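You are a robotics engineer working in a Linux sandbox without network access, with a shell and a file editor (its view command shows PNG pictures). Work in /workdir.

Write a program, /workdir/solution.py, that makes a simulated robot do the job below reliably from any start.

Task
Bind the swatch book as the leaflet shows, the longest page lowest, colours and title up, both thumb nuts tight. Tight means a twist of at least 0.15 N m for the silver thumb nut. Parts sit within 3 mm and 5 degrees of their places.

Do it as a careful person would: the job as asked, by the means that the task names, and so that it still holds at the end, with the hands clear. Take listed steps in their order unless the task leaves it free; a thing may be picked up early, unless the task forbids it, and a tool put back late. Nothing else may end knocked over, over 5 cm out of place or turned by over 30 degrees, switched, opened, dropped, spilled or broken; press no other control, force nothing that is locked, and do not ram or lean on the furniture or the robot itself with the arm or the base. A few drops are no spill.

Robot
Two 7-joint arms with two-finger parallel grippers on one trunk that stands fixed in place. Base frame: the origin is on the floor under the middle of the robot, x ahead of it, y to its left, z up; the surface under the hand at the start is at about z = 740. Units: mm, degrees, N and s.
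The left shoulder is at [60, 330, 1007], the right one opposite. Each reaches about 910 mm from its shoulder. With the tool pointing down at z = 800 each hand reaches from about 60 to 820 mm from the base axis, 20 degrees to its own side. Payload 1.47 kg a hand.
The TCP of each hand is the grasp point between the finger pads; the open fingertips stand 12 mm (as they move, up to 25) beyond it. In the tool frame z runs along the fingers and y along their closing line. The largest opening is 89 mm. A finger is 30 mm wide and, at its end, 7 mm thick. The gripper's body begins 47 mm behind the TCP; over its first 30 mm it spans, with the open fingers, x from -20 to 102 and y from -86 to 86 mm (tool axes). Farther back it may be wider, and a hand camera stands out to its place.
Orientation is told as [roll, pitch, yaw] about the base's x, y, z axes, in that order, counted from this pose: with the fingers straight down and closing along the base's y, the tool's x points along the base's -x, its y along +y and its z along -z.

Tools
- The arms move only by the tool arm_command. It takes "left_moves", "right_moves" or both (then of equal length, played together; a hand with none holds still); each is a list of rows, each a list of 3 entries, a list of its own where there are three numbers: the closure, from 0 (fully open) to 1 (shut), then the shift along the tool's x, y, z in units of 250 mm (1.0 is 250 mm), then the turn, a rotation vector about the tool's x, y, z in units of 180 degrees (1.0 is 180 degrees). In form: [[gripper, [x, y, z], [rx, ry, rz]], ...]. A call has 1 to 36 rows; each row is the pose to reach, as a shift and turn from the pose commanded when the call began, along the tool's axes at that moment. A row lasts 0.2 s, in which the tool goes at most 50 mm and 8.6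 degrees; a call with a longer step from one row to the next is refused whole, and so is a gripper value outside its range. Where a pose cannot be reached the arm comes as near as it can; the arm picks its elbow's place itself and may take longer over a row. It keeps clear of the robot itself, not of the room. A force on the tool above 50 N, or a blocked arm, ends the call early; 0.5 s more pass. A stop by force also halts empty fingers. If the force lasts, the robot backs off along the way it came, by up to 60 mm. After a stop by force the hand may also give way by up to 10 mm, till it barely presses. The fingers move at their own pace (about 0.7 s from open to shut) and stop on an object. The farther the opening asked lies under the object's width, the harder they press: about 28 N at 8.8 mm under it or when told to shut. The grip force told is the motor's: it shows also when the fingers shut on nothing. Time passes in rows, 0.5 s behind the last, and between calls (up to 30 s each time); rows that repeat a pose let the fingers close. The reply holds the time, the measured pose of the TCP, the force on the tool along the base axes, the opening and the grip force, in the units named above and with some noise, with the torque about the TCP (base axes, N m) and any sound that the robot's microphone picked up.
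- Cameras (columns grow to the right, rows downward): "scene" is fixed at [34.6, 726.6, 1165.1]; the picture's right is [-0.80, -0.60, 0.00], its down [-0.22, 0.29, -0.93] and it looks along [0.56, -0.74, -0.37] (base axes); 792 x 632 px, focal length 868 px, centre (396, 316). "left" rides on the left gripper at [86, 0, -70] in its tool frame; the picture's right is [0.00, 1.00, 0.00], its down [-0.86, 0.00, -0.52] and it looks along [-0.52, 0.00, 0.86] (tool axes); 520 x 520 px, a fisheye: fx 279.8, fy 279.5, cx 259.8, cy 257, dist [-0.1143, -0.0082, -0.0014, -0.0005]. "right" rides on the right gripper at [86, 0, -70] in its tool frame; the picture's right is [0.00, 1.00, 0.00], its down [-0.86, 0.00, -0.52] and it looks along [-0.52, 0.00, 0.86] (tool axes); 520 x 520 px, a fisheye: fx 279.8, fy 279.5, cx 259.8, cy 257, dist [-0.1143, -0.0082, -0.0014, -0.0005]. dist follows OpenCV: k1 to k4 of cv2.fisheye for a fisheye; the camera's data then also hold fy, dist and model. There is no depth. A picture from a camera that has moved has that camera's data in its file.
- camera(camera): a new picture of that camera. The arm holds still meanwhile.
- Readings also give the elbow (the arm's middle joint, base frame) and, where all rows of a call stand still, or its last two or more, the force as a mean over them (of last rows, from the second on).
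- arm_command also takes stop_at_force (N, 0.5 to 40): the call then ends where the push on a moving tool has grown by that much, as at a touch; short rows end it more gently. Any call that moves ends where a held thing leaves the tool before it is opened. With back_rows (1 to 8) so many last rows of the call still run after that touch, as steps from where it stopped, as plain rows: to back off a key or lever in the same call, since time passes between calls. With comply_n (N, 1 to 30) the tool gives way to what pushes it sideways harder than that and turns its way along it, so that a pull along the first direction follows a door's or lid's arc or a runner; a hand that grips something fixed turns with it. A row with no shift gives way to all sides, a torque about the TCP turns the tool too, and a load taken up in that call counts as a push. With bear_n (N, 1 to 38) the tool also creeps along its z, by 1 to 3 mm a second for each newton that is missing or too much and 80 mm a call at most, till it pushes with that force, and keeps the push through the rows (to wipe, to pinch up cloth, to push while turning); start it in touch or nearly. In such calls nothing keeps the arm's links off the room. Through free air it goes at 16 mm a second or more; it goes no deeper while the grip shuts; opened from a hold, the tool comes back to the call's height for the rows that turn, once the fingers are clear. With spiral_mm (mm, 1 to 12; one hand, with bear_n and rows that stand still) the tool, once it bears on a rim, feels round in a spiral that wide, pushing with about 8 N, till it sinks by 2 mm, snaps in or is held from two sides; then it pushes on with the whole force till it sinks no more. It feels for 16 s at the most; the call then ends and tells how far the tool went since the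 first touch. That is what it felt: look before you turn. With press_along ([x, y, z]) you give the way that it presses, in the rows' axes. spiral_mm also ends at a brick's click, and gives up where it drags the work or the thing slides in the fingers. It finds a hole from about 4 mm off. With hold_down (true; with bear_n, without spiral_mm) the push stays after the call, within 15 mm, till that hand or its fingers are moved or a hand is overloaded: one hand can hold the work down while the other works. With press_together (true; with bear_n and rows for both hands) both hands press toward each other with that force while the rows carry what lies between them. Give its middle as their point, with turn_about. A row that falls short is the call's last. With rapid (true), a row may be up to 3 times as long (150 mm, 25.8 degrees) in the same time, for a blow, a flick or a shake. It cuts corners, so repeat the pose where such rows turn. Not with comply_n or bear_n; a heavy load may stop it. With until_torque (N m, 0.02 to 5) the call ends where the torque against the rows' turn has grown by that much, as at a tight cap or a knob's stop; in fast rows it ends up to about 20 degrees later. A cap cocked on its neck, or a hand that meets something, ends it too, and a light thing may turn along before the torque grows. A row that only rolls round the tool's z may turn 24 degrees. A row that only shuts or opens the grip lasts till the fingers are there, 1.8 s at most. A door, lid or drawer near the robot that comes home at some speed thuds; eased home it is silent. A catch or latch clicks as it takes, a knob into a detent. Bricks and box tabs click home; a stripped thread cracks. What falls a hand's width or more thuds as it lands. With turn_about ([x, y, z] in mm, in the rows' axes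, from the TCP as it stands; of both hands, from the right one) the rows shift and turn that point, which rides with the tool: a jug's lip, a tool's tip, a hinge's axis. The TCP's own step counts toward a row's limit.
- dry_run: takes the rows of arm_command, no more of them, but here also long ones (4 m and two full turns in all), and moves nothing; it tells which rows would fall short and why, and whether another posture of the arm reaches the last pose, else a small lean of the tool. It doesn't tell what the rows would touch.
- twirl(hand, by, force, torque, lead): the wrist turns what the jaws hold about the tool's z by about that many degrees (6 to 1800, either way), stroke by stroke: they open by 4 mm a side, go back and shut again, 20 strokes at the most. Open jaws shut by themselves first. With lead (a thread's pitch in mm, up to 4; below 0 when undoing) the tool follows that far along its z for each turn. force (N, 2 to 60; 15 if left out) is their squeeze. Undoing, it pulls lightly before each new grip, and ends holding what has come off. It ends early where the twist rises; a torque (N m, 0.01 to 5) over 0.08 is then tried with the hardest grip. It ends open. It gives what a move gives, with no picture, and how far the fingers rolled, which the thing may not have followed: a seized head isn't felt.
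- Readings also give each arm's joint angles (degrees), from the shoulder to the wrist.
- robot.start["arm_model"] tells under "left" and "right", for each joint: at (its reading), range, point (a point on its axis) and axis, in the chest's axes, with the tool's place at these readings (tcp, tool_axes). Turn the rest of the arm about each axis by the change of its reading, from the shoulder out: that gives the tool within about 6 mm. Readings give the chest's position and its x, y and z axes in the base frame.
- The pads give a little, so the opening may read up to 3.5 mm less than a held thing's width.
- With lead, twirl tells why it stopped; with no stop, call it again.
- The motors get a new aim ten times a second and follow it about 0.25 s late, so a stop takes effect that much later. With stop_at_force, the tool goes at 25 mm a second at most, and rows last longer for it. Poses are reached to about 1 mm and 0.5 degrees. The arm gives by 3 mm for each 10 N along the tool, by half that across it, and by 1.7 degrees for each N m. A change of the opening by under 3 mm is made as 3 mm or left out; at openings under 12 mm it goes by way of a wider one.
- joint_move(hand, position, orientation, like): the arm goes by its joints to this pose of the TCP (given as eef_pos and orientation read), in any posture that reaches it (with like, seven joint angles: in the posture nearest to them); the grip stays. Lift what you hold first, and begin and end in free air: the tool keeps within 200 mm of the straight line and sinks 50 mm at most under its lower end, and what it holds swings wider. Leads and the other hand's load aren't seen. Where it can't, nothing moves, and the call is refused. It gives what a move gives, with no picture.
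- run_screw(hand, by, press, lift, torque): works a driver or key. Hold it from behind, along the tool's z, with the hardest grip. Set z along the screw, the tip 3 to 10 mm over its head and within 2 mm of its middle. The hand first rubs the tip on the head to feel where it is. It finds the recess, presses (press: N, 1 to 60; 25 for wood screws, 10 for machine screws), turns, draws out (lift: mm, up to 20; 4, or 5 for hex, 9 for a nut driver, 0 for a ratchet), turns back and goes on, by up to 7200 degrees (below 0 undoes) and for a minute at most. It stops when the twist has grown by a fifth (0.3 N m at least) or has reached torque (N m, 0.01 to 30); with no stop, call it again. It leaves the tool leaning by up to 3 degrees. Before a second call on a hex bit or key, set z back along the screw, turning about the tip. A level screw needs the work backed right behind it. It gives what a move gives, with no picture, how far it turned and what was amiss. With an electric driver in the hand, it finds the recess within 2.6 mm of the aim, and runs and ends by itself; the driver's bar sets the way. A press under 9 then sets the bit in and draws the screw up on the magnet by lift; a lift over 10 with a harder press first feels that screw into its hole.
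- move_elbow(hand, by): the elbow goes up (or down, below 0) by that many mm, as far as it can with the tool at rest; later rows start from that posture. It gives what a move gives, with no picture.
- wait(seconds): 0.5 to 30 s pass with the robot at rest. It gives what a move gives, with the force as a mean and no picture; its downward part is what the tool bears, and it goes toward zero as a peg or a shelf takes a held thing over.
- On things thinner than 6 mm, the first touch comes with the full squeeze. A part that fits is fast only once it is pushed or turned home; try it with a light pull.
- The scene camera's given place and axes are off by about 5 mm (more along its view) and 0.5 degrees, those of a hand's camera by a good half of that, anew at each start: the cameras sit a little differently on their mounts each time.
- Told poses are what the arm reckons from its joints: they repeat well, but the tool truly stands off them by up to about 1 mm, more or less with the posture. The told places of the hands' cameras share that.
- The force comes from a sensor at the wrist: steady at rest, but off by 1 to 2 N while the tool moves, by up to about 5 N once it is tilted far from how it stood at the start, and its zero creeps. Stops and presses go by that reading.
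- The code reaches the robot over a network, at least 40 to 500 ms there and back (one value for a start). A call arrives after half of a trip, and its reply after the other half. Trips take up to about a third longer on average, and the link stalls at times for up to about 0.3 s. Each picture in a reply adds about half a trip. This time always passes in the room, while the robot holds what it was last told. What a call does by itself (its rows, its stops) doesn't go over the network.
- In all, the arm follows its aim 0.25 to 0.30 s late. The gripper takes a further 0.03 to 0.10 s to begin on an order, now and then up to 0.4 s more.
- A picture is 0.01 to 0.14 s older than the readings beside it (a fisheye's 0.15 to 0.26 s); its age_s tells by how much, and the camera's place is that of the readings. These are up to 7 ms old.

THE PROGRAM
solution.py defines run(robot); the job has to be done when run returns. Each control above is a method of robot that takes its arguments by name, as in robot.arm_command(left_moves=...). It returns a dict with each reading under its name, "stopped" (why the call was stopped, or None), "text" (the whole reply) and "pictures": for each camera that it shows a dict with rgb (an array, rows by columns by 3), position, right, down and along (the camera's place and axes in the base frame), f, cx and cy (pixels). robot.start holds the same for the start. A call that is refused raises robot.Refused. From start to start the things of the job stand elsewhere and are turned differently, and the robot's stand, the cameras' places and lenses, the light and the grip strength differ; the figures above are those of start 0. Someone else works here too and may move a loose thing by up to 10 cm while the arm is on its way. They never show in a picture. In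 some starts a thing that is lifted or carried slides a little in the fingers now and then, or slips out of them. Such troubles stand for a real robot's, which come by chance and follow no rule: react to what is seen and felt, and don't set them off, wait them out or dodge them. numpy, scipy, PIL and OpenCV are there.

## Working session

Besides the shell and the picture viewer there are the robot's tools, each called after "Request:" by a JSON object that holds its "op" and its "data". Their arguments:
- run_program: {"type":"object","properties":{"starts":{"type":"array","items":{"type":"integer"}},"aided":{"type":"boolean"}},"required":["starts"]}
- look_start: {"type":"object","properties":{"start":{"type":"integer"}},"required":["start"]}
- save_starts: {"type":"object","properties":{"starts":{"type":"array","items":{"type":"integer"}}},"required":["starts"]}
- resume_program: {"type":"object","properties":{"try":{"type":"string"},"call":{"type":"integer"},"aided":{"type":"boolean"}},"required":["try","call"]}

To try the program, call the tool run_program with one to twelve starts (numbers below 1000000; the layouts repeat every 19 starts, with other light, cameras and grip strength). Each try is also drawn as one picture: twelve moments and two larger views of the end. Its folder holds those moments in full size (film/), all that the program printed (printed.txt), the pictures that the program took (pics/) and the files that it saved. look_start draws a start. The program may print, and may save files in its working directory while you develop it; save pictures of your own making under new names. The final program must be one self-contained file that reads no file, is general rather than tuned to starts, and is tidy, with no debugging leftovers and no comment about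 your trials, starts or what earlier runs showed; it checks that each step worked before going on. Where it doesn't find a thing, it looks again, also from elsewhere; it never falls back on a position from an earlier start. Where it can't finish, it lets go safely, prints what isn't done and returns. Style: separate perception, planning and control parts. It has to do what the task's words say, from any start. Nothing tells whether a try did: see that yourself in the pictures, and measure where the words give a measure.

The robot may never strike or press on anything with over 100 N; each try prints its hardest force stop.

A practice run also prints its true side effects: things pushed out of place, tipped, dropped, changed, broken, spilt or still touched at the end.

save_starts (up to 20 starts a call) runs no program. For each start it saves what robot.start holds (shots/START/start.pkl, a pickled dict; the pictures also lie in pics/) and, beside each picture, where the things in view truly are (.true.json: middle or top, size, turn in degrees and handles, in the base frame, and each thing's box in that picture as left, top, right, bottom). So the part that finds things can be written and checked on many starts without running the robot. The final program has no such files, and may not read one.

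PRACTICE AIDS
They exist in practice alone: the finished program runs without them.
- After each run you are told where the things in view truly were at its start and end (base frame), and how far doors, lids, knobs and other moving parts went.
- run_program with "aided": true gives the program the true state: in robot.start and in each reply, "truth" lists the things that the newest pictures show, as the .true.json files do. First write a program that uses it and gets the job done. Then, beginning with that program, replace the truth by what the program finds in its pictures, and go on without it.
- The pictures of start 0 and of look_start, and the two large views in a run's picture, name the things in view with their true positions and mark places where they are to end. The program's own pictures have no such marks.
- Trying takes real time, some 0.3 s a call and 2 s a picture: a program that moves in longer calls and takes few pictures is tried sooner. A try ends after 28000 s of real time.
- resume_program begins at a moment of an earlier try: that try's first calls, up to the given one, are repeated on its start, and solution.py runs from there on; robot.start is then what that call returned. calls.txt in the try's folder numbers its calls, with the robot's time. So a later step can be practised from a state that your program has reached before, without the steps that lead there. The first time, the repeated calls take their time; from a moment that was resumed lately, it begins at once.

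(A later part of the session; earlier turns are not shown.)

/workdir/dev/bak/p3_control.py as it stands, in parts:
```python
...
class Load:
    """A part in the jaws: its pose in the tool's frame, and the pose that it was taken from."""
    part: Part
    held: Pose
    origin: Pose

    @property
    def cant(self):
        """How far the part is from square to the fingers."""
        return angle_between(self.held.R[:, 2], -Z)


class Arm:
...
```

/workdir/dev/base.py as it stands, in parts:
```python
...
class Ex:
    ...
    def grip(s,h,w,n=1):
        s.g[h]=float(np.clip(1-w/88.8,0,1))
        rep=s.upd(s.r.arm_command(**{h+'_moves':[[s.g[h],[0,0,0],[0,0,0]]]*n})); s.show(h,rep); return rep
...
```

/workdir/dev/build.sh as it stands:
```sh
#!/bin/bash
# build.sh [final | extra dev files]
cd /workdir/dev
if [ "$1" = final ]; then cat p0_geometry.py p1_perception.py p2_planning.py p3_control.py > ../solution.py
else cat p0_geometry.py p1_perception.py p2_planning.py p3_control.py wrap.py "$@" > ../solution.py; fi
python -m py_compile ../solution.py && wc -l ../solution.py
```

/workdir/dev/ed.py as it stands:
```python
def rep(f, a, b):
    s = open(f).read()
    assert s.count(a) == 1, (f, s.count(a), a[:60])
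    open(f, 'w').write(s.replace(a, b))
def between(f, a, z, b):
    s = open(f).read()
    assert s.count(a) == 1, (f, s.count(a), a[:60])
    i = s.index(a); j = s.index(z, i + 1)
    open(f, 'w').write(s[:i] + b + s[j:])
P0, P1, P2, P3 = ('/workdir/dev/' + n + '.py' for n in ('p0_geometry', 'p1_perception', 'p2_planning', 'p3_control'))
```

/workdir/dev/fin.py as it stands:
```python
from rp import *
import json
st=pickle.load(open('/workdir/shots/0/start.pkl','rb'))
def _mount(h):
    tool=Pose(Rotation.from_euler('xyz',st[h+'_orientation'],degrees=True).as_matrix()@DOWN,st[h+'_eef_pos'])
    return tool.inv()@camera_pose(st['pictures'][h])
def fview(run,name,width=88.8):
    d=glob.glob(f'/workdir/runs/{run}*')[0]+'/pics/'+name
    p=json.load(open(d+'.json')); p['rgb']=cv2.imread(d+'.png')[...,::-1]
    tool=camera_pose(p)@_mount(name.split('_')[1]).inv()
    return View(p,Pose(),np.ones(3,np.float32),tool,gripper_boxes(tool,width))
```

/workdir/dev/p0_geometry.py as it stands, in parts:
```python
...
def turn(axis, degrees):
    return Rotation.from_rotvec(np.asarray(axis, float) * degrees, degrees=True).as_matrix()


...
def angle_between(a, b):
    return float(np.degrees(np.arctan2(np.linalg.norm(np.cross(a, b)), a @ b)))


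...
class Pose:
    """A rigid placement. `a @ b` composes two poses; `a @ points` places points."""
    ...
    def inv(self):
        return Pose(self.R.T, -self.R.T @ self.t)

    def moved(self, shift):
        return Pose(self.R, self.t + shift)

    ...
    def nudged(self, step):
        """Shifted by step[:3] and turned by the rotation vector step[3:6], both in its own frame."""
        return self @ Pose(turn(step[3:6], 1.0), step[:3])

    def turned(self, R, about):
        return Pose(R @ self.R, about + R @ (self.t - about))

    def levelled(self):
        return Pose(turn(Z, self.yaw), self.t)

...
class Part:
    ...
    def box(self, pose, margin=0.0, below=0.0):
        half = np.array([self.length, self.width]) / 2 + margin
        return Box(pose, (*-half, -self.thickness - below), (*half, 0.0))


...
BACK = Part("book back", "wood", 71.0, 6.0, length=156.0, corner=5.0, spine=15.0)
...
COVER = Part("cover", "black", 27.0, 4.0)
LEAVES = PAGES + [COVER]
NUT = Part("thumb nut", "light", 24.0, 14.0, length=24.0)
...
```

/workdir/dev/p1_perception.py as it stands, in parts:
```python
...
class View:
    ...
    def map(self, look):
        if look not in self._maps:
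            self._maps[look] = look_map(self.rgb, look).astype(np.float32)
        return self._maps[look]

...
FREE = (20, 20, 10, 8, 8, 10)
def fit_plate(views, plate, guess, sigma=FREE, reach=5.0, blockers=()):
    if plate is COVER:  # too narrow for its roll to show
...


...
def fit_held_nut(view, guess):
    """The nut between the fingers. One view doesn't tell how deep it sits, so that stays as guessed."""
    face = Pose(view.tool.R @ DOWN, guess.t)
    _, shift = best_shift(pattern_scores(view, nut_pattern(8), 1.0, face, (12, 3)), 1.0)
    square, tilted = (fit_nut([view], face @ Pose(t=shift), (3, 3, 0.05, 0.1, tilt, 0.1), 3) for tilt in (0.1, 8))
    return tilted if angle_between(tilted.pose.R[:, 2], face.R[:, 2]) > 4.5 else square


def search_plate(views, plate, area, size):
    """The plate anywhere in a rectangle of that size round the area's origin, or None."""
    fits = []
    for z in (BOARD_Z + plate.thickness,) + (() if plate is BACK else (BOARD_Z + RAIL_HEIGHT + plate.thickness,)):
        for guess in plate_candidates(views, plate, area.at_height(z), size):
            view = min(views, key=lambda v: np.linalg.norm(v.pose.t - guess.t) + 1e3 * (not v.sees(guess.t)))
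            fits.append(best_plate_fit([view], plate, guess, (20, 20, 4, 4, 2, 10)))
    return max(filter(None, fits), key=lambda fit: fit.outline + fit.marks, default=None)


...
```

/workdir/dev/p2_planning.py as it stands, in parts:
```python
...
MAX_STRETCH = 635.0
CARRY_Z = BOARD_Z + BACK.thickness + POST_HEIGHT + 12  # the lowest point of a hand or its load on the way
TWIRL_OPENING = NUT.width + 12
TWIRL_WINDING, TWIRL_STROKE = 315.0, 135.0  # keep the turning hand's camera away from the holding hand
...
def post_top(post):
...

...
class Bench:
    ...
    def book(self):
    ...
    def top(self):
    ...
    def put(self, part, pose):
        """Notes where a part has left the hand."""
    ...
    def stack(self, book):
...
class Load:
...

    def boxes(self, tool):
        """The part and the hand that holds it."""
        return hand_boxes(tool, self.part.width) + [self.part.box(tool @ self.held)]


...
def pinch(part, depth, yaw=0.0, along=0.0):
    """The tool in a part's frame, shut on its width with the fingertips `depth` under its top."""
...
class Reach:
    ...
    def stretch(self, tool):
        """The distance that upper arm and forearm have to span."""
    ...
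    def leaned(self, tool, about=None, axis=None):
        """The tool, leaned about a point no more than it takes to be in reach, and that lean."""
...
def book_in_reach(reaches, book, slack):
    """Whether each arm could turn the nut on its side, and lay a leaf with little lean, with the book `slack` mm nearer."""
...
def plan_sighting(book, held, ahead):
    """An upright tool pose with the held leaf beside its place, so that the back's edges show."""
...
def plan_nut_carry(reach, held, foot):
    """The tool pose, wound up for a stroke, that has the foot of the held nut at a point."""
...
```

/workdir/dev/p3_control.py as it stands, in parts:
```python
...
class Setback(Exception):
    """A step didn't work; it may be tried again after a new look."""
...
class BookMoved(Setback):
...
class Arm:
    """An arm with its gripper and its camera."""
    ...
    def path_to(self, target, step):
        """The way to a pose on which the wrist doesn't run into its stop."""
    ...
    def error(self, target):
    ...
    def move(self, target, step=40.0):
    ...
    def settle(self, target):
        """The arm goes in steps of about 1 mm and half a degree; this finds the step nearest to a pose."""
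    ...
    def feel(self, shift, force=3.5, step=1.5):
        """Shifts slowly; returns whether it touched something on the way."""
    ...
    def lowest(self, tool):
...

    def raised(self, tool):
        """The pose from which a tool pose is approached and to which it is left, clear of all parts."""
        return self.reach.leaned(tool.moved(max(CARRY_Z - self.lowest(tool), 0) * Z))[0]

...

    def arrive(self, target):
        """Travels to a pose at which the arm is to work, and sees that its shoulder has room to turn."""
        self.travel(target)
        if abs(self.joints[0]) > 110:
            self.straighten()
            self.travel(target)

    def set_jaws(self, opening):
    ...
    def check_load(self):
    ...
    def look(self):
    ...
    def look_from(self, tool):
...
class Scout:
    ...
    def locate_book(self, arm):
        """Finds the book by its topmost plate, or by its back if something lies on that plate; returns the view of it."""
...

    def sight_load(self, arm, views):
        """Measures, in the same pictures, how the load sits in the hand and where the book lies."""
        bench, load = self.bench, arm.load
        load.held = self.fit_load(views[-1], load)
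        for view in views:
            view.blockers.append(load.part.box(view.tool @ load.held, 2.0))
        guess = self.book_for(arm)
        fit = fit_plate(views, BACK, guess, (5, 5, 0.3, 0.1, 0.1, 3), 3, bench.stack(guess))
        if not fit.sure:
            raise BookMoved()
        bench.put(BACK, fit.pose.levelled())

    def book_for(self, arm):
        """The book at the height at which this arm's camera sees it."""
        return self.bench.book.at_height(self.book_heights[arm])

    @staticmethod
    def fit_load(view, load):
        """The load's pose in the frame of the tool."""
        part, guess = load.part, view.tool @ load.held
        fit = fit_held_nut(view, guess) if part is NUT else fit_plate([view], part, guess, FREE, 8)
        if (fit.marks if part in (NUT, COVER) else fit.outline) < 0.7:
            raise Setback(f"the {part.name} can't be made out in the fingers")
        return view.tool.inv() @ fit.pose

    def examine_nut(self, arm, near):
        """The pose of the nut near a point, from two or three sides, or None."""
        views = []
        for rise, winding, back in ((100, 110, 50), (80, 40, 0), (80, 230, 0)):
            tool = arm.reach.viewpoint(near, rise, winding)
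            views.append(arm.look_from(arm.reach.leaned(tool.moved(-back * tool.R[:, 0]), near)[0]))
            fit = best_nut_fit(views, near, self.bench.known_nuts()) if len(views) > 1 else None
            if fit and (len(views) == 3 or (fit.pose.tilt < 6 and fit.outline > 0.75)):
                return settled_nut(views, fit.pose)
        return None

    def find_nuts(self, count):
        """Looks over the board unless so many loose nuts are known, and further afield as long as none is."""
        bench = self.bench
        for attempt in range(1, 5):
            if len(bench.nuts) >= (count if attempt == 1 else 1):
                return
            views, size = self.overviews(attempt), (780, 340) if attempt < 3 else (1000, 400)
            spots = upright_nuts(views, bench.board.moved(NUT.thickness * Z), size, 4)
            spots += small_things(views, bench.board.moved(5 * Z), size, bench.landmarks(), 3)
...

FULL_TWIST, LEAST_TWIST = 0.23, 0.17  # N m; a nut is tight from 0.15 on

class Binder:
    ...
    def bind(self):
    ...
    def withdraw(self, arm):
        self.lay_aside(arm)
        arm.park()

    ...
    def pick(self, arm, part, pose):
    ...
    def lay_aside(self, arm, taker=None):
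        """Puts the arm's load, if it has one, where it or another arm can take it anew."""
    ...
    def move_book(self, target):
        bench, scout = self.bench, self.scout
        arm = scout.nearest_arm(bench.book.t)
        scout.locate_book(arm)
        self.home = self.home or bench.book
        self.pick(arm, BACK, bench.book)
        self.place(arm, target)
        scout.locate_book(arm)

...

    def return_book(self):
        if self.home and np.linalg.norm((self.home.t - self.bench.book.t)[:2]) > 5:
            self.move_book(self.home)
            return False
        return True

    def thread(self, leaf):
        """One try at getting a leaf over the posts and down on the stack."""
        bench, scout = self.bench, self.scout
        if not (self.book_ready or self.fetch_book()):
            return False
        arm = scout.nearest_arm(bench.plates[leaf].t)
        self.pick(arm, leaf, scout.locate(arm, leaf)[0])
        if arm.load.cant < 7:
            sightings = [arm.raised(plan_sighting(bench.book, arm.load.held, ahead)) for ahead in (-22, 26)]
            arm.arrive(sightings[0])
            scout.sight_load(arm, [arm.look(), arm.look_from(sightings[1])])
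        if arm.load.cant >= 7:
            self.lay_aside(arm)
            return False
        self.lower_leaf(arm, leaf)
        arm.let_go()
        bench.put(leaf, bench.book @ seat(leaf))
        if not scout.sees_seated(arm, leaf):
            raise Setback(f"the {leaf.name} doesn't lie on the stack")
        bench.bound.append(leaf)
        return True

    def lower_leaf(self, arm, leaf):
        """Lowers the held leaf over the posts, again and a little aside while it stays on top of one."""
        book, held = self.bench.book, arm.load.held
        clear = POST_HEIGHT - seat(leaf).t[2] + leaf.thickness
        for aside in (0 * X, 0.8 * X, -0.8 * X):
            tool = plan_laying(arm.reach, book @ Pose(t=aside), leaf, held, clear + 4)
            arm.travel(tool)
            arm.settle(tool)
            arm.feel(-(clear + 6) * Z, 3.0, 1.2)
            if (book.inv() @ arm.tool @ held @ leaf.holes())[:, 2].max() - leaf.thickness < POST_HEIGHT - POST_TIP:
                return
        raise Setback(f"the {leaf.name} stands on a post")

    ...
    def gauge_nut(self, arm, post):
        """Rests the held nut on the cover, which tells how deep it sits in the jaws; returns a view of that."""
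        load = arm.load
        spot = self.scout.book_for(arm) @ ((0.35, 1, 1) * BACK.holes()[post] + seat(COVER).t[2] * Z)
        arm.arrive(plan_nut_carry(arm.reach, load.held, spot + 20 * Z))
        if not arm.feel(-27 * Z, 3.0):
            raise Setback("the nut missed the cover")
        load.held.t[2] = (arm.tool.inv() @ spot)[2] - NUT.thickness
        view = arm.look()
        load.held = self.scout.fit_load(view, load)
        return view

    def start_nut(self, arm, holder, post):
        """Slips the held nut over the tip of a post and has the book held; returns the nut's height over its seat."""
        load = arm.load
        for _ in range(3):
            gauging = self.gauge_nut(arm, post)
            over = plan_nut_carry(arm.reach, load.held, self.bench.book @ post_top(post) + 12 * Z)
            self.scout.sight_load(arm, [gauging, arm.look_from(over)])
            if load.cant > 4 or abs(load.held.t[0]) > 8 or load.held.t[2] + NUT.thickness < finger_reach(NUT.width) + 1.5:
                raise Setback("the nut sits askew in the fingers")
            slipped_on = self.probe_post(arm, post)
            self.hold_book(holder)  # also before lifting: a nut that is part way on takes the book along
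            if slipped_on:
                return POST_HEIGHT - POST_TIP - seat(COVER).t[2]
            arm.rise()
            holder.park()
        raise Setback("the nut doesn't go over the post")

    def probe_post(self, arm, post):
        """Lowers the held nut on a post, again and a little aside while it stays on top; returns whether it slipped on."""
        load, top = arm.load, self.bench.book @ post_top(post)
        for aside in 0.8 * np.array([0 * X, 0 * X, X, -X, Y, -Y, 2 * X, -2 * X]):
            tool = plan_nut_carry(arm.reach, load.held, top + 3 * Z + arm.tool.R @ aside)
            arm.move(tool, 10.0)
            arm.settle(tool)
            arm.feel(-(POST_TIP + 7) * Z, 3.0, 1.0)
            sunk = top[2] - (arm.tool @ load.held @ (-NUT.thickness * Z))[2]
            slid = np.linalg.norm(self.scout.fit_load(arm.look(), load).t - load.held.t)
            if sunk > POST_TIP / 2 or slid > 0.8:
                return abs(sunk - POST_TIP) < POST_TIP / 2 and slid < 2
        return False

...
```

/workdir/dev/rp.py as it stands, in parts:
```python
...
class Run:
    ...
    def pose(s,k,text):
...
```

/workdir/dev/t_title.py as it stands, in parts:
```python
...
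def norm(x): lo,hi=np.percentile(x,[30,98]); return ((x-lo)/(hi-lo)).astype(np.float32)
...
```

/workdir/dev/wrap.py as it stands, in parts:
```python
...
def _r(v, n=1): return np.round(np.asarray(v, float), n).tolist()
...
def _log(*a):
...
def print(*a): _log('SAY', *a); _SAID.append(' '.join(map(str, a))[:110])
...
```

```bash
cd /workdir/dev; cat ed.py; cat x_drop.py; cat x_fault.py; cat wrap.py; cat lg.sh says.sh
```

```text
def rep(f, a, b):
    s = open(f).read()
    assert s.count(a) == 1, (f, s.count(a), a[:60])
    open(f, 'w').write(s.replace(a, b))
def between(f, a, z, b):
    s = open(f).read()
    assert s.count(a) == 1, (f, s.count(a), a[:60])
    i = s.index(a); j = s.index(z, i + 1)
    open(f, 'w').write(s[:i] + b + s[j:])
P0, P1, P2, P3 = ('/workdir/dev/' + n + '.py' for n in ('p0_geometry', 'p1_perception', 'p2_planning', 'p3_control'))

_CAP = 1500
def _test(robot):
    b = Binder(robot); bench = b.bench
    rng = np.random.default_rng(int(np.asarray(robot.start['pictures']['left']['rgb']).sum()) % 100000)
    def drop(arm, tool, tag):
        def go():
            if arm.load is None: return True
            arm.travel(tool); part = arm.load.part
            _log('SAY DROP', tag, _r((arm.tool @ arm.load.held).t))
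            arm.set_jaws(part.width + 10); arm.set_jaws(part.width - 10); arm.check_load()
        b.attempt('drop', go)
    examine = b.scout.examine_nut; lie = [0]
    def examined(arm, near):
        pose = examine(arm, near)
        T = [t for t in (_PICS[-1][4] or []) if 'thumb nut' in t['name']]
        _log('SAY EXAM', _r(near[:2], 0), pose and (_r(NUT.middle(pose), 0), round(pose.tilt)), 'true', [(_r(t['centre'], 0), t['tilt']) for t in T if np.linalg.norm((np.array(t['centre']) - near)[:2]) < 120])
        if pose and lie[0] > 0:
            lie[0] -= 1
            return pose.turned(turn(pose.R[:, 0], 180), pose @ (-NUT_DISC / 2 * Z))
        return pose
    b.scout.examine_nut = examined
    b.attempt('prep', b.prepare); b.attempt('fetch', b.fetch_book)
    victim = rng.integers(7)
    for k, leaf in enumerate(LEAVES):
        if k == victim:
            arm = b.scout.nearest_arm(bench.plates[leaf].t); b.pick(arm, leaf, b.scout.locate(arm, leaf))
            end = arm.raised(plan_sighting(bench.book, arm.load.held, -22)); share = rng.uniform(0.2, 1)
            drop(arm, arm.tool.moved(share * (end.t - arm.tool.t)), f'{leaf.name} {share:.2f}')
        if not b.attempt(leaf.name, lambda: b.thread(leaf)):
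            _log('SAY GAVE UP', leaf.name); break
    for cycle in range(20):
        arm = b.arms[rng.integers(2)]
        if bench.nuts: arm = b.scout.nearest_arm(bench.nuts[-1].t); bench.nuts[:] = bench.nuts[-1:]
        if cycle % 5 == 2: lie[0] = 2; _log('SAY FLIP')
        if not b.attempt('nut', lambda: b.fetch_nut(arm, 1)): _log('SAY GAVE UP nut'); return
        _log('SAY GOT')
        if cycle % 2:
            rails = min(bench.rails.values(), key=lambda r: np.linalg.norm(r.t - arm.reach.shoulder))
            at = rails @ (rng.choice((-45, 45)) + rng.choice((-1, 1)) * rng.uniform(4, 14), rng.uniform(-12, 12), 0); tag = 'rail'
        else:
            at = bench.book @ (rng.uniform(-85, 85), rng.uniform(-42, 40), 0); tag = 'book'
        tool = arm.reach.wound(at, 180).at_height(CARRY_Z + 29)
        drop(arm, arm.reach.leaned(tool)[0], tag)

_CAP = 2400
def _test(robot):
    b = Binder(robot); bench = b.bench
    rng = np.random.default_rng(int(np.asarray(robot.start['pictures']['left']['rgb']).sum()) % 100000)
    todo = dict(move=rng.integers(0, 7), drops={0: 2, 1: 2})
    def secret_move(stage):
        if todo['move'] != stage or not b.book_ready: return
        todo['move'] = None
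        spots = [s for s in free_spots(bench, BACK, bench.book) if 25 < np.linalg.norm(s.t - bench.book.t) < 100 and book_in_reach(b.reaches, s, 70)]
        if not spots: return
        s = spots[rng.integers(len(spots))]; old, home = dict(bench.plates), b.home
        _log('SAY MOVE', stage, _r(s.t - bench.book.t, 0), book_in_reach(b.reaches, s, 5))
        b.move_book(Pose(turn(Z, rng.uniform(-7, 7)) @ bench.book.R, s.t)); b.home = home; bench.plates.update(old)
    todo['move'] = max(todo['move'], 1)
    thread, fasten, gauge = b.thread, b.fasten, b.gauge_nut
    def t2(leaf): secret_move(LEAVES.index(leaf)); return thread(leaf)
    def f2(post): secret_move(5 + post); return fasten(post)
    def g2(arm, post):
        if todo['drops'][post]:
            todo['drops'][post] -= 1
            end = plan_nut_carry(arm.reach, arm.load.held, bench.book @ post_top(post) + 12 * Z); share = rng.uniform(0.15, 1)
            arm.travel(arm.reach.leaned(arm.tool.moved(share * (end.t - arm.tool.t)))[0])
            _log('SAY DROP', _r(bench.book.inv() @ (arm.tool @ arm.load.held).t, 0))
            arm.set_jaws(34); arm.set_jaws(14); arm.check_load()
        return gauge(arm, post)
    examine = b.scout.examine_nut
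    def examined(arm, near):
        pose = examine(arm, near)
        T = [t for t in (_PICS[-1][4] or []) if 'thumb nut' in t['name']]
        _log('EXAM', _r(near[:2], 0), pose and (_r(NUT.middle(pose), 0), round(pose.tilt)), 'true', [(_r(t['centre'], 0), t['tilt']) for t in T if np.linalg.norm((np.array(t['centre']) - near)[:2]) < 70])
        return pose
    b.scout.examine_nut = examined
    b.thread, b.fasten, b.gauge_nut = t2, f2, g2
    b.bind(); _SAID[:] = _SAID[-1:]


# ---------------- development wrapper ----------------
import pickle as _pk, time as _time, traceback as _tb, sys as _sys
_T0 = _time.time(); _LOG = None; _PICS = []; _SAID = []
def _r(v, n=1): return np.round(np.asarray(v, float), n).tolist()
def _p(p): return f"{_r(p.t)} yaw {p.yaw:.1f} tilt {p.tilt:.1f}"
def _log(*a):
    _LOG.write(' '.join(str(x) for x in a) + '\n'); _LOG.flush()
def _who():
    f = _sys._getframe(2); names = []
    while f and len(names) < 6:
        if f.f_code.co_name not in ('play', 'call', '<lambda>', 'attempt', 'bind', 'run', 'traced', '_who', '<module>', '_run_code', '_run_module_as_main', '_test'): names.append(f.f_code.co_name)
        f = f.f_back
        if f and f.f_code.co_name == 'attempt': break
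    return '<'.join(names)
_CAP = 2400
class _Cap(Exception): pass
class _Proxy:
    def __init__(s, r): s._r = r; s.start = r.start; s.Refused = r.Refused; s.n = 0; s.t = 0
    def __getattr__(s, name):
        def call(**k):
            try: rep = getattr(s._r, name)(**k)
            except s.Refused as e: _log('REFUSED', name, e, _who()); raise
            s.n += 1
            if s.t > _CAP: raise _Cap()
            if name == 'camera':
                _PICS.append((s.n, k['camera'], _who(), rep['pictures'][k['camera']], rep.get('truth')))
                _log(f"#{s.n} PIC {len(_PICS)-1} {k['camera']} {_who()}")
            elif name not in ('dry_run', 'wait'):
                h = k.get('hand') or ('left' if 'left_moves' in k else 'right'); s.t = rep['time']
                extra = {a: b for a, b in k.items() if not a.endswith('moves') and a != 'hand'}
                _log(f"#{s.n} t{rep['time']}/{_time.time()-_T0:.0f} {h[0]} {name if name!='arm_command' else len(k[h+'_moves'])} {_who()} pos {rep[h+'_eef_pos']} rpy {rep[h+'_orientation']} w {rep[h+'_width']} F {rep[h+'_force']} J {[int(j) for j in rep[h+'_joint angles']]}",
                     extra if name == 'arm_command' and extra else '', ('STOP ' + rep['stopped'][:110]) if rep['stopped'] else '',
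                     ('rolled %s T %s' % (rep.get('fingers rolled'), rep[h+'_torque'])) if name == 'twirl' else '',
                     *['HEARD ' + l for l in rep['text'].split('\n') if any(w in l for w in ('sound', 'heard', 'thud', 'crack', 'click'))])
            return rep
        return call
def _trace(name, show):
    fn = globals()[name]
    def traced(*a, **k):
        t0 = _time.process_time(); out = fn(*a, **k); who = _sys._getframe(1).f_code.co_name
        if who not in ('<listcomp>', '<genexpr>', 'best_plate_fit', 'search_plate', 'best_nut_fit', 'search_board', 'fit_held_nut'):
            _log(f'   = {name}<{who}', show(a, out), f'{_time.process_time()-t0:.1f}s')
        return out
    globals()[name] = traced
def _f(f): return 'None' if f is None else f"{_p(f.pose)} out {f.outline:.2f} marks {f.marks:.2f} n {f.count} doubt {_r(f.doubt, 2)}"
_trace('fit_plate', lambda a, o: a[1].name + ' ' + _f(o) + f' moved {_r(o.pose.t - a[2].t)}')
_trace('fit_nut', lambda a, o: _f(o) + f' moved {_r(o.pose.t - a[1].t)}')
_trace('fit_held_nut', lambda a, o: _f(o) + f' held {_r(a[0].tool.inv() @ o.pose.t)}')
_trace('best_plate_fit', lambda a, o: a[1].name + ' ' + _f(o))
_trace('search_plate', lambda a, o: a[1].name + ' ' + _f(o))
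_trace('search_board', lambda a, o: o and _p(o))
_trace('best_nut_fit', lambda a, o: _f(o))
_trace('upright_nuts', lambda a, o: [_r(p[:2], 0) for p in o])
_trace('small_things', lambda a, o: [_r(p[:2], 0) for p in o])
_trace('fit_camera_mount', lambda a, o: f"{_r(o[0].t)} {_r(Rotation.from_matrix(o[0].R).as_rotvec(degrees=True), 2)} {_p(o[1])} {o[2]:.2f}")
_print = print
def print(*a): _log('SAY', *a); _SAID.append(' '.join(map(str, a))[:110])
_run = run
def run(robot):
    global _LOG
    _LOG = open('log.txt', 'w'); proxy = _Proxy(robot); _PICS.clear(); _SAID.clear()
    try: (globals().get('_test') or _run)(proxy)
    except _Cap: _print('CAP')
    except Exception: _log(_tb.format_exc()); _print(_tb.format_exc()[-700:])
    _pk.dump(_PICS, open('pics.pkl', 'wb')); _print(' | '.join(_SAID).replace('To tighten the ', '').replace('To thread the ', '')[-400:], f'[{proxy.n} calls, {proxy.t} s, real {_time.time()-_T0:.0f}]')
#!/bin/bash
# lg.sh RUN FROM TO [pattern]: condensed log between two call numbers
f=$(ls -d /workdir/runs/$1)/log.txt
awk -v a=$2 -v b=$3 '/^#[0-9]+ /{n=substr($1,2)+0} n>=a&&n<=b' $f | grep -v genexpr | grep -E "${4:-^   =|SAY|STOP|REFUSED|Error|twirl}" | sed -E "s/ doubt \[[^]]*\]//; s/ [0-9.]+s$//; s/\{'stop_at_force': [0-9.]+\} //; s/: the force on the tool changed.*//; s/ \((left|right) hand\)//; s/, / /g; s/<(fasten|thread)//; s/\{'bear_n.*\}//; s/move<travel<//; s/ t([0-9]+)\.[0-9]\/[0-9]+/ t\1/; s/ +$//" | cut -c1-${W:-200}
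#!/bin/bash
for f in /workdir/runs/$1/log.txt; do echo "== $(basename $(dirname $f))"; awk '/^#[0-9]+ /{n=substr($1,2)+0} /SAY|REFUSED/{print n": "substr($0,1,130)} /HEARD/{print n": "substr($0,index($0,"HEARD"),100)}' $f | grep -v "is bound"; done
```

```bash
cd /workdir/dev; cat > a.py <<'E'
from ed import *
rep(P2,'''TWIRL_OPENING = NUT''','''DROOP = 25.0  # so much lower may the end of a leaf hang once it has slid in the fingers
TWIRL_OPENING = NUT''')
rep(P2,'''    def boxes(self, tool):
        """The part and the hand''','''    @property
    def carry_z(self):
        return CARRY_Z + DROOP * (self.part in LEAVES)

    def boxes(self, tool):
        """The part and the hand''')
between(P3,'    def raised(self, tool):','    def arrive(self','''    def raised(self, tool, z):
        """A tool pose, lifted till nothing of the hand or its load is under a height."""
        return self.reach.leaned(tool.moved(max(z - self.lowest(tool), 0) * Z))[0]

    def carry_z(self):
        return CARRY_Z + DROOP * bool(self.load and self.load.part in LEAVES)

    def rise(self):
        if self.lowest(self.tool) < self.carry_z() - 3:
            self.move(self.raised(self.tool, self.carry_z()), 12.0)

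    def travel(self, target):
        """Goes up, over and down to a pose."""
        self.rise()
        over = self.raised(target, self.carry_z())
        sag = max(self.carry_z() - 4 - min(map(self.lowest, self.path_to(over, 40.0))), 0)
        if sag > 0:
            self.move(self.reach.leaned(self.tool.moved(sag * Z))[0])
            self.move(self.reach.leaned(over.moved(sag * Z))[0], 30.0)
        self.move(over, 30.0 if self.load else 45.0)
        if max(self.error(target)) > 2:
            self.move(target, 10.0)

''')
rep(P2,'''    @property
    def carry_z(self):
        return CARRY_Z + DROOP * (self.part in LEAVES)

''','')
rep(P1,'''def search_plate(views''','''def fit_held_plate(view, plate, guess):
    """The plate between the fingers, which may have slid down and pitched in them; None if it isn't made out."""
    def found(fit):
        return (fit.marks if plate is COVER else fit.outline) >= 0.7

    fits = [fit_plate([view], plate, guess, FREE, 8)]
    if not found(fits[0]):
        fits = [fit_plate([view], plate, guess.nudged([0, 0, -5, 0, pitch, 0]), FREE, 8) for pitch in (-30, -20, -10, 10, 20, 30)]
    return max(filter(found, fits), key=lambda fit: fit.outline + fit.marks, default=None)


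def search_plate(views''')
rep(P1,'''    return tilted if angle_between(tilted.pose.R[:, 2], face.R[:, 2]) > 4.5 else square
''','''    fit = tilted if angle_between(tilted.pose.R[:, 2], face.R[:, 2]) > 4.5 else square
    return fit if fit.marks >= 0.7 else None
''')
rep(P1,'''"""The nut between the fingers. One view''','''"""The nut between the fingers, or None. One view''')
rep(P3,'''        fit = fit_held_nut(view, guess) if part is NUT else fit_plate([view], part, guess, FREE, 8)
        if (fit.marks if part in (NUT, COVER) else fit.outline) < 0.7:
''','''        fit = fit_held_nut(view, guess) if part is NUT else fit_held_plate(view, part, guess)
        if fit is None:
''')
between(P3,'        if arm.load.cant < 7:\n','            self.lay_aside(arm)','''        if not self.bring_leaf(arm):
''')
rep(P3,'''    def lower_leaf(self, arm, leaf):''','''    def bring_leaf(self, arm):
        """Carries the held leaf over the book and measures both; returns whether it sits square enough to be laid."""
        load, views = arm.load, []
        for go, ahead in ((arm.arrive, -22), (arm.move, 26)):
            if load.cant < MAX_LEAF_CANT:
                go(arm.raised(plan_sighting(self.bench.book, load.held, ahead), CARRY_Z))
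                views.append(self.scout.sight_load(arm))
        if load.cant < MAX_LEAF_CANT:
            self.scout.sight_book(arm, views)
        return load.cant < MAX_LEAF_CANT

    def lower_leaf(self, arm, leaf):''')
rep(P3,'''            arm.travel(tool)
            arm.settle(tool)
            arm.feel(-(clear''','''            arm.move(arm.raised(tool, CARRY_Z), 15.0)
            arm.move(tool, 10.0)
            arm.settle(tool)
            arm.feel(-(clear''')
between(P3,'    def sight_load(self, arm, views):','    def book_for(','''    @staticmethod
    def sight_load(arm):
        """Measures how the load sits in the hand; returns the view of it."""
        load, view = arm.load, arm.look()
        part, guess = load.part, view.tool @ load.held
        fit = fit_held_nut(view, guess) if part is NUT else fit_held_plate(view, part, guess)
        if fit is None:
            raise Setback(f"the {part.name} can't be made out in the fingers")
        load.held = view.tool.inv() @ fit.pose
        view.blockers.append(part.box(fit.pose, 2.0))
        return view

    def sight_book(self, arm, views):
        """Measures where the book lies in the views that measured the load, so that the camera's errors cancel."""
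        guess = self.book_for(arm)
        fit = fit_plate(views, BACK, guess, (5, 5, 0.3, 0.1, 0.1, 3), 3, self.bench.stack(guess))
        if not fit.sure:
            raise BookMoved()
        self.bench.put(BACK, fit.pose.levelled())

''')
between(P3,'''    @staticmethod
    def fit_load(''','    def examine_nut(','')
rep(P3,'''        view = arm.look()
        load.held = self.scout.fit_load(view, load)
        return view
''','''        return self.scout.sight_load(arm)
''')
rep(P3,'''            over = plan_nut_carry(arm.reach, load.held, self.bench.book @ post_top(post) + 12 * Z)
            self.scout.sight_load(arm, [gauging, arm.look_from(over)])
''','''            arm.travel(plan_nut_carry(arm.reach, load.held, self.bench.book @ post_top(post) + 12 * Z))
            self.scout.sight_book(arm, [gauging, self.scout.sight_load(arm)])
''')
rep(P3,'''            sunk = top[2] - (arm.tool @ load.held @ (-NUT.thickness * Z))[2]
            slid = np.linalg.norm(self.scout.fit_load(arm.look(), load).t - load.held.t)
''','''            held = load.held
            self.scout.sight_load(arm)
            sunk, slid = top[2] - (arm.tool @ held @ (-NUT.thickness * Z))[2], np.linalg.norm(load.held.t - held.t)
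''')
rep(P3,'''FULL_TWIST, LEAST''','''MAX_LEAF_CANT = 7.0
FULL_TWIST, LEAST''')
rep(P3,'''        self.home = self.home or bench.book
        self.pick(arm, BACK''','''        self.pick(arm, BACK''')
rep(P3,'''            scout.locate_book(arm)
            if not book_in_reach(self.reaches, bench.book, 5):''','''            scout.locate_book(arm)
            self.home = self.home or bench.book
            if not book_in_reach(self.reaches, bench.book, 5):''')
between(P3,'    def return_book(self):','    def thread(','''    def return_book(self):
        """One try at having the book near the place where it was found."""
        off = self.home.inv() @ self.bench.book if self.home else Pose()
        if np.linalg.norm(off.t[:2]) < 25 and abs(off.yaw) < 15:
            return True
        self.move_book(self.home)
        return False

''')
E
python a.py; grep -n "raised(" p3_control.py; grep -n "def probe_post" -A16 p3_control.py
```

```text
96:    def raised(self, tool, z):
105:            self.move(self.raised(self.tool, self.carry_z()), 12.0)
110:        over = self.raised(target, self.carry_z())
537:                go(arm.raised(plan_sighting(self.bench.book, load.held, ahead), CARRY_Z))
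549:            arm.move(arm.raised(tool, CARRY_Z), 15.0)
627:    def probe_post(self, arm, post):
628-        """Lowers the held nut on a post, again and a little aside while it stays on top; returns whether it slipped on."""
629-        load, top = arm.load, self.bench.book @ post_top(post)
630-        for aside in 0.8 * np.array([0 * X, 0 * X, X, -X, Y, -Y, 2 * X, -2 * X]):
631-            tool = plan_nut_carry(arm.reach, load.held, top + 3 * Z + arm.tool.R @ aside)
632-            arm.move(tool, 10.0)
633-            arm.settle(tool)
634-            arm.feel(-(POST_TIP + 7) * Z, 3.0, 1.0)
635-            held = load.held
636-            self.scout.sight_load(arm)
637-            sunk, slid = top[2] - (arm.tool @ held @ (-NUT.thickness * Z))[2], np.linalg.norm(load.held.t - held.t)
638-            if sunk > POST_TIP / 2 or slid > 0.8:
639-                return abs(sunk - POST_TIP) < POST_TIP / 2 and slid < 2
640-        return False
641-
642-    def hold_book(self, arm):
643-        tool = plan_hold(arm.reach, self.bench.book)
```

```bash
cd /workdir/dev; cat > x_leaf.py <<'E'

_CAP = 1300
def _test(robot):
    b = Binder(robot); bench = b.bench
    rng = np.random.default_rng(int(np.asarray(robot.start['pictures']['left']['rgb']).sum()) % 100000)
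    kinds = dict(zip(LEAVES, rng.permutation(['cant', 'cant', 'drop', 'drop', 'drop'])))
    take, bring = Arm.take, b.bring_leaf
    def take2(arm, part, pose, grip):
        if kinds.get(part) != 'cant': return take(arm, part, pose, grip)
        kinds[part] = None; a = rng.choice((-1, 1)) * rng.uniform(5, 19)
        bent = min((grip.turned(turn(grip.R[:, 1], s * a), pose.t) for s in (1, -1)), key=lambda g: max(arm.reach.stretch(g), MAX_STRETCH))
        _log('SAY CANT', part.name, round(a))
        take(arm, part, pose, bent); arm.rise(); arm.load.held = grip.inv() @ pose
    def bring2(arm):
        leaf = arm.load.part
        if kinds.get(leaf) == 'drop':
            kinds[leaf] = None
            end = arm.raised(plan_sighting(bench.book, arm.load.held, rng.uniform(-22, 26)), arm.carry_z())
            way = arm.path_to(end, 10.0); k = min(int(rng.uniform(0, 1.2) * len(way)), len(way) - 1)
            arm.move(way[k]); at = bench.book.inv() @ arm.tool @ arm.load.held
            _log('SAY DROP', leaf.name, _r(at.t, 0), round(at.yaw))
            arm.set_jaws(leaf.width + 10); arm.set_jaws(leaf.width - 10); arm.check_load()
        return bring(arm)
    Arm.take, b.bring_leaf, b.fasten = take2, bring2, lambda post: True
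    b.bind(); _SAID[:] = _SAID[-1:]
E
./build.sh x_leaf.py; cat > b.py <<'E'
from fin import *
for n in ('223_right','226_right'):
    v=fview('024_start164',n,27); t0=time.time()
    f=fit_held_plate(v,COVER,v.tool@pinch(COVER,6.0,0).inv()) or fit_held_plate(v,COVER,v.tool@pinch(COVER,6.0,180).inv()); h=v.tool.inv()@f.pose
    print(h.t,angle_between(h.R[:,2],-Z),f.marks,f.outline,time.time()-t0)
E
python b.py
```

```text
1851 ../solution.py
[ 3.7  -0.41 19.25] 17.202243699740123 1.0 0.9068962064054277 0.04922366142272949
[ 4.55 -0.31 18.01] 15.503813181428923 1.0 0.5688671240439782 0.04665780067443848
```

Request:
{"op": "run_program", "data": {"starts": [2,5,7,11,12,15,16,17,20,38], "aided": true}}

```text
start 2: the program ran to its end; ended at 439 s after 299 calls; force stops 0; side effects: none; picture: runs/025_start2/film.png
truly, at the start (base frame, mm): blue swatch page middle [707.0, 297.0, 760.0], turned -75.0 degrees; teal swatch page middle [644.0, -127.0, 760.0], turned -80.0 degrees; orange swatch page middle [732.0, -108.0, 760.0], turned -76.0 degrees; pink swatch page middle [619.0, 277.0, 760.0], turned -79.0 degrees; black book cover middle [810.0, -90.0, 761.0], turned -78.0 degrees; silver thumb nut middle [494.0, 328.0, 755.0], turned 67.0 degrees; silver thumb nut middle [556.0, 19.0, 755.0], turned -175.0 degrees
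truly, at the end (base frame, mm): blue swatch page middle [695.0, 88.0, 755.0], turned -77.0 degrees; teal swatch page middle [699.0, 89.0, 758.0], turned -77.0 degrees; orange swatch page middle [686.0, 72.0, 761.0], turned -78.0 degrees; pink swatch page middle [619.0, 277.0, 760.0], turned -79.0 degrees; black book cover middle [810.0, -90.0, 761.0], turned -78.0 degrees; silver thumb nut middle [494.0, 328.0, 755.0], turned 67.0 degrees; silver thumb nut middle [556.0, 19.0, 755.0], turned -175.0 degrees
Not done: thread the orange page; thread the pink page; thread the cover; tighten the left thumb nut; tighten  [299 calls, 439.0 s, real 678]

start 5: the program ran to its end; ended at 708 s after 477 calls; force stops 0; side effects: none; picture: runs/025_start5/film.png
truly, at the start (base frame, mm): blue swatch page middle [579.0, 269.0, 760.0], turned -81.0 degrees; teal swatch page middle [477.0, -148.0, 760.0], turned -86.0 degrees; orange swatch page middle [566.0, -136.0, 760.0], turned -82.0 degrees; pink swatch page middle [490.0, 257.0, 760.0], turned -85.0 degrees; black book cover middle [645.0, -126.0, 761.0], turned -84.0 degrees; silver thumb nut middle [411.0, 135.0, 755.0], turned 150.0 degrees; silver thumb nut middle [366.0, 211.0, 755.0], turned 165.0 degrees; swatch book back middle [542.0, 62.0, 763.0], turned -83.0 degrees; grey project board middle [535.0, 61.0, 749.0], turned -83.0 degrees
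truly, at the end (base frame, mm): blue swatch page middle [547.0, 62.0, 755.0], turned -84.0 degrees; teal swatch page middle [551.0, 63.0, 758.0], turned -84.0 degrees; orange swatch page middle [555.0, 63.0, 761.0], turned -84.0 degrees; pink swatch page middle [559.0, 63.0, 764.0], turned -84.0 degrees; black book cover middle [563.0, 65.0, 768.0], turned -83.0 degrees; silver thumb nut middle [411.0, 135.0, 755.0], turned 150.0 degrees
The swatch book is bound. [477 calls, 708.0 s, real 1022]

start 7: the program ran to its end; ended at 247 s after 146 calls; force stops 0; side effects: none; picture: runs/025_start7/film.png
truly, at the start (base frame, mm): blue swatch page middle [534.0, 173.0, 760.0], turned -92.0 degrees; teal swatch page middle [348.0, -214.0, 760.0], turned -97.0 degrees; orange swatch page middle [438.0, -221.0, 760.0], turned -93.0 degrees; pink swatch page middle [444.0, 180.0, 760.0], turned -96.0 degrees; black book cover middle [518.0, -227.0, 761.0], turned -95.0 degrees; silver thumb nut middle [310.0, 245.0, 750.0], turned 119.0 degrees; silver thumb nut middle [308.0, -29.0, 755.0], turned -154.0 degrees; swatch book back middle [455.0, -21.0, 763.0], turned -94.0 degrees; grey project board middle [448.0, -21.0, 749.0], turned -94.0 degrees; swatch book leaflet middle [732.0, -78.0, 873.0], turned -96.0 degrees
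truly, at the end (base frame, mm): blue swatch page middle [434.0, -10.0, 755.0], turned -94.0 degrees; teal swatch page middle [348.0, -214.0, 760.0], turned -97.0 degrees; orange swatch page middle [438.0, -221.0, 760.0], turned -93.0 degrees; pink swatch page middle [444.0, 180.0, 760.0], turned -96.0 degrees; black book cover middle [518.0, -227.0, 761.0], turned -95.0 degrees; silver thumb nut middle [310.0, 245.0, 750.0], turned 119.0 degrees; silver thumb nut middle [308.0, -29.0, 755.0], turned -154.0 degrees
Not done: thread the blue page; thread the teal page; thread the orange page; thread the pink page; thread the [146 calls, 246.5 s, real 366]

start 11: the program ran to its end; ended at 342 s after 206 calls; force stops 0; side effects: none; picture: runs/025_start11/film.png
truly, at the start (base frame, mm): blue swatch page middle [716.0, 106.0, 760.0], turned -98.0 degrees; teal swatch page middle [496.0, -262.0, 760.0], turned -103.0 degrees; orange swatch page middle [584.0, -277.0, 760.0], turned -99.0 degrees; pink swatch page middle [628.0, 121.0, 760.0], turned -102.0 degrees; black book cover middle [663.0, -291.0, 761.0], turned -101.0 degrees; silver thumb nut middle [509.0, 9.0, 755.0], turned -111.0 degrees; silver thumb nut middle [756.0, -12.0, 755.0], turned 108.0 degrees; swatch book back middle [620.0, -81.0, 763.0], turned -100.0 degrees; grey project board middle [613.0, -79.0, 749.0], turned -100.0 degrees
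truly, at the end (base frame, mm): blue swatch page middle [625.0, -81.0, 755.0], turned -100.0 degrees; teal swatch page middle [524.0, -241.0, 760.0], turned -98.0 degrees; orange swatch page middle [585.0, -277.0, 760.0], turned -99.0 degrees; pink swatch page middle [628.0, 121.0, 760.0], turned -102.0 degrees; black book cover middle [663.0, -291.0, 761.0], turned -101.0 degrees; silver thumb nut middle [509.0, 9.0, 755.0], turned -111.0 degrees; silver thumb nut middle [756.0, -12.0, 755.0], turned 108.0 degrees; beech feed block middle [707.0, 697.0, 765.0], turned -97.0 degrees; black hand wheel middle [817.0, 663.0, 782.0], turned -110.0 degrees; black bearing clamp middle [701.0, 779.0, 748.0], turned -96.0 degrees; silver bearing block middle [709.0, 829.0, 759.0], turned -99.0 degrees
Not done: thread the teal page; thread the orange page; thread the pink page; thread the cover; tighten the le [206 calls, 341.6 s, real 487]

start 12: the program ran to its end; ended at 784 s after 533 calls; force stops 0; side effects: none; picture: runs/025_start12/film.png
truly, at the start (base frame, mm): blue swatch page middle [582.0, 337.0, 760.0], turned -77.0 degrees; teal swatch page middle [507.0, -85.0, 760.0], turned -82.0 degrees; orange swatch page middle [595.0, -68.0, 760.0], turned -78.0 degrees; pink swatch page middle [494.0, 320.0, 760.0], turned -81.0 degrees; black book cover middle [673.0, -52.0, 761.0], turned -80.0 degrees; silver thumb nut middle [395.0, 110.0, 751.0], turned 129.0 degrees; silver thumb nut middle [644.0, 367.0, 755.0], turned 20.0 degrees; swatch book back middle [558.0, 129.0, 763.0], turned -79.0 degrees; grey project board middle [552.0, 128.0, 749.0], turned -79.0 degrees
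truly, at the end (base frame, mm): blue swatch page middle [561.0, 129.0, 755.0], turned -79.0 degrees; teal swatch page middle [566.0, 131.0, 758.0], turned -79.0 degrees; orange swatch page middle [591.0, 124.0, 767.0], turned -79.0 degrees; pink swatch page middle [494.0, 320.0, 760.0], turned -81.0 degrees; black book cover middle [673.0, -52.0, 761.0], turned -80.0 degrees; silver thumb nut middle [395.0, 110.0, 750.0], turned 129.0 degrees; silver thumb nut middle [644.0, 367.0, 755.0], turned 20.0 degrees; swatch book back middle [558.0, 129.0, 763.0], turned -79.0 degrees; black hand wheel middle [478.0, 894.0, 782.0], turned -89.0 degrees; grey project board middle [552.0, 128.0, 749.0], turned -79.0 degrees; cream t-shirt middle [771.0, -786.0, 770.0], its own corners (two of the hem, then the upper outer ends) [[722.0, -813.0, 741.0], [722.0, -749.0, 741.0], [735.0, -696.0, 741.0], [818.0, -795.0, 741.0]], the middle of its top edge [750.0, -738.0, 773.0], 22% lying open
Not done: thread the orange page; thread the pink page; thread the cover; tighten the left thumb nut; tighten  [533 calls, 784.0 s, real 1097]

start 15: the program ran to its end; ended at 263 s after 155 calls; force stops 0; side effects: none; picture: runs/025_start15/film.png
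truly, at the start (base frame, mm): blue swatch page middle [524.0, 214.0, 760.0], turned -86.0 degrees; teal swatch page middle [383.0, -191.0, 760.0], turned -91.0 degrees; orange swatch page middle [473.0, -188.0, 760.0], turned -87.0 degrees; pink swatch page middle [434.0, 211.0, 760.0], turned -90.0 degrees; black book cover middle [553.0, -185.0, 761.0], turned -89.0 degrees; silver thumb nut middle [372.0, 290.0, 755.0], turned 37.0 degrees; silver thumb nut middle [388.0, 71.0, 755.0], turned 26.0 degrees; swatch book back middle [467.0, 12.0, 763.0], turned -88.0 degrees; grey project board middle [461.0, 12.0, 749.0], turned -88.0 degrees; swatch book leaflet middle [750.0, 34.0, 873.0], turned -87.0 degrees
truly, at the end (base frame, mm): blue swatch page middle [451.0, 26.0, 755.0], turned -88.0 degrees; teal swatch page middle [383.0, -191.0, 760.0], turned -91.0 degrees; orange swatch page middle [473.0, -188.0, 760.0], turned -87.0 degrees; pink swatch page middle [434.0, 211.0, 760.0], turned -90.0 degrees; black book cover middle [553.0, -185.0, 761.0], turned -89.0 degrees; silver thumb nut middle [372.0, 290.0, 755.0], turned 37.0 degrees; silver thumb nut middle [388.0, 71.0, 755.0], turned 26.0 degrees; black hand wheel middle [510.0, 780.0, 782.0], turned -99.0 degrees; beech feed block middle [394.0, 791.0, 765.0], turned -85.0 degrees; parts rest middle [506.0, 870.0, 751.0], turned -88.0 degrees; black bearing clamp middle [371.0, 871.0, 748.0], turned -85.0 degrees; white bed plate middle [528.0, 896.0, 765.0], turned 2.0 degrees
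Not done: thread the blue page; thread the teal page; thread the orange page; thread the pink page; thread the [155 calls, 262.9 s, real 359]

start 16: the program ran to its end; ended at 623 s after 407 calls; force stops 0; side effects: none; picture: runs/025_start16/film.png
truly, at the start (base frame, mm): blue swatch page middle [637.0, 293.0, 760.0], turned -76.0 degrees; teal swatch page middle [570.0, -131.0, 760.0], turned -81.0 degrees; orange swatch page middle [658.0, -112.0, 760.0], turned -77.0 degrees; pink swatch page middle [549.0, 273.0, 760.0], turned -80.0 degrees; black book cover middle [736.0, -95.0, 761.0], turned -79.0 degrees; silver thumb nut middle [687.0, 172.0, 755.0], turned 173.0 degrees; silver thumb nut middle [565.0, -16.0, 755.0], turned 160.0 degrees; swatch book back middle [617.0, 84.0, 763.0], turned -78.0 degrees; grey project board middle [611.0, 82.0, 749.0], turned -78.0 degrees
truly, at the end (base frame, mm): blue swatch page middle [617.0, 84.0, 755.0], turned -79.0 degrees; teal swatch page middle [621.0, 84.0, 758.0], turned -79.0 degrees; orange swatch page middle [624.0, 85.0, 761.0], turned -79.0 degrees; pink swatch page middle [628.0, 86.0, 764.0], turned -79.0 degrees; black book cover middle [632.0, 46.0, 776.0], turned -79.0 degrees; silver thumb nut middle [687.0, 172.0, 755.0], turned 173.0 degrees; silver thumb nut middle [565.0, -16.0, 755.0], turned 160.0 degrees; black hand wheel middle [522.0, 847.0, 782.0], turned -88.0 degrees; beech feed block middle [406.0, 837.0, 765.0], turned -75.0 degrees
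Not done: thread the cover; tighten the left thumb nut; tighten the right thumb nut [407 calls, 623.4 s, real 940]

start 17: the program ran to its end; ended at 762 s after 410 calls; force stops 0; side effects: none; picture: runs/025_start17/film.png
truly, at the start (base frame, mm): blue swatch page middle [639.0, 270.0, 760.0], turned -84.0 degrees; teal swatch page middle [512.0, -140.0, 760.0], turned -89.0 degrees; orange swatch page middle [602.0, -133.0, 760.0], turned -85.0 degrees; pink swatch page middle [549.0, 264.0, 760.0], turned -88.0 degrees; black book cover middle [682.0, -128.0, 761.0], turned -87.0 degrees; silver thumb nut middle [479.0, 63.0, 755.0], turned 22.0 degrees; silver thumb nut middle [672.0, -8.0, 755.0], turned -115.0 degrees; swatch book back middle [590.0, 66.0, 763.0], turned -86.0 degrees; grey project board middle [583.0, 66.0, 749.0], turned -86.0 degrees
truly, at the end (base frame, mm): blue swatch page middle [594.0, 66.0, 755.0], turned -85.0 degrees; teal swatch page middle [598.0, 66.0, 758.0], turned -85.0 degrees; orange swatch page middle [602.0, 66.0, 761.0], turned -85.0 degrees; pink swatch page middle [606.0, 67.0, 764.0], turned -86.0 degrees; black book cover middle [572.0, 52.0, 762.0], turned -88.0 degrees; silver thumb nut middle [479.0, 63.0, 755.0], turned 22.0 degrees; silver thumb nut middle [672.0, -8.0, 755.0], turned -115.0 degrees; beech feed block middle [489.0, 842.0, 765.0], turned -83.0 degrees; black hand wheel middle [605.0, 835.0, 782.0], turned -97.0 degrees
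Not done: thread the cover; tighten the left thumb nut; tighten the right thumb nut [410 calls, 762.1 s, real 1090]

start 20: the program ran to its end; ended at 595 s after 296 calls; force stops 0; side effects: none; picture: runs/025_start20/film.png
truly, at the start (base frame, mm): blue swatch page middle [646.0, 297.0, 760.0], turned -75.0 degrees; teal swatch page middle [582.0, -128.0, 760.0], turned -80.0 degrees; orange swatch page middle [670.0, -108.0, 760.0], turned -76.0 degrees; pink swatch page middle [558.0, 277.0, 760.0], turned -79.0 degrees; black book cover middle [748.0, -90.0, 761.0], turned -78.0 degrees; silver thumb nut middle [682.0, 185.0, 755.0], turned -13.0 degrees; silver thumb nut middle [518.0, 216.0, 755.0], turned -160.0 degrees; swatch book back middle [628.0, 88.0, 763.0], turned -77.0 degrees; grey project board middle [621.0, 86.0, 749.0], turned -77.0 degrees
truly, at the end (base frame, mm): blue swatch page middle [631.0, 89.0, 755.0], turned -77.0 degrees; teal swatch page middle [612.0, -5.0, 757.0], turned -76.0 degrees; orange swatch page middle [679.0, -105.0, 760.0], turned -81.0 degrees; pink swatch page middle [558.0, 277.0, 760.0], turned -79.0 degrees; black book cover middle [748.0, -90.0, 761.0], turned -78.0 degrees; silver thumb nut middle [682.0, 185.0, 755.0], turned -13.0 degrees; silver thumb nut middle [518.0, 216.0, 755.0], turned -160.0 degrees
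Not done: thread the teal page; thread the orange page; thread the pink page; thread the cover; tighten the le [296 calls, 594.6 s, real 811]

start 38: the program ran to its end; ended at 750 s after 458 calls; force stops 0; side effects: none; picture: runs/025_start38/film.png
truly, at the start (base frame, mm): blue swatch page middle [612.0, 275.0, 760.0], turned -80.0 degrees; teal swatch page middle [512.0, -142.0, 760.0], turned -85.0 degrees; orange swatch page middle [601.0, -130.0, 760.0], turned -81.0 degrees; pink swatch page middle [523.0, 263.0, 760.0], turned -84.0 degrees; black book cover middle [680.0, -119.0, 761.0], turned -83.0 degrees; silver thumb nut middle [671.0, 306.0, 755.0], turned -129.0 degrees; silver thumb nut middle [395.0, 175.0, 748.0], turned 153.0 degrees; swatch book back middle [576.0, 68.0, 763.0], turned -82.0 degrees; grey project board middle [569.0, 67.0, 749.0], turned -82.0 degrees
truly, at the end (base frame, mm): blue swatch page middle [586.0, 67.0, 755.0], turned -83.0 degrees; teal swatch page middle [591.0, 68.0, 758.0], turned -83.0 degrees; orange swatch page middle [594.0, 69.0, 761.0], turned -83.0 degrees; pink swatch page middle [598.0, 69.0, 764.0], turned -83.0 degrees; black book cover middle [603.0, 71.0, 768.0], turned -82.0 degrees; silver thumb nut middle [671.0, 306.0, 755.0], turned -129.0 degrees; silver thumb nut middle [394.0, 175.0, 748.0], turned 153.0 degrees
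The swatch book is bound. [458 calls, 749.7 s, real 1138]
```

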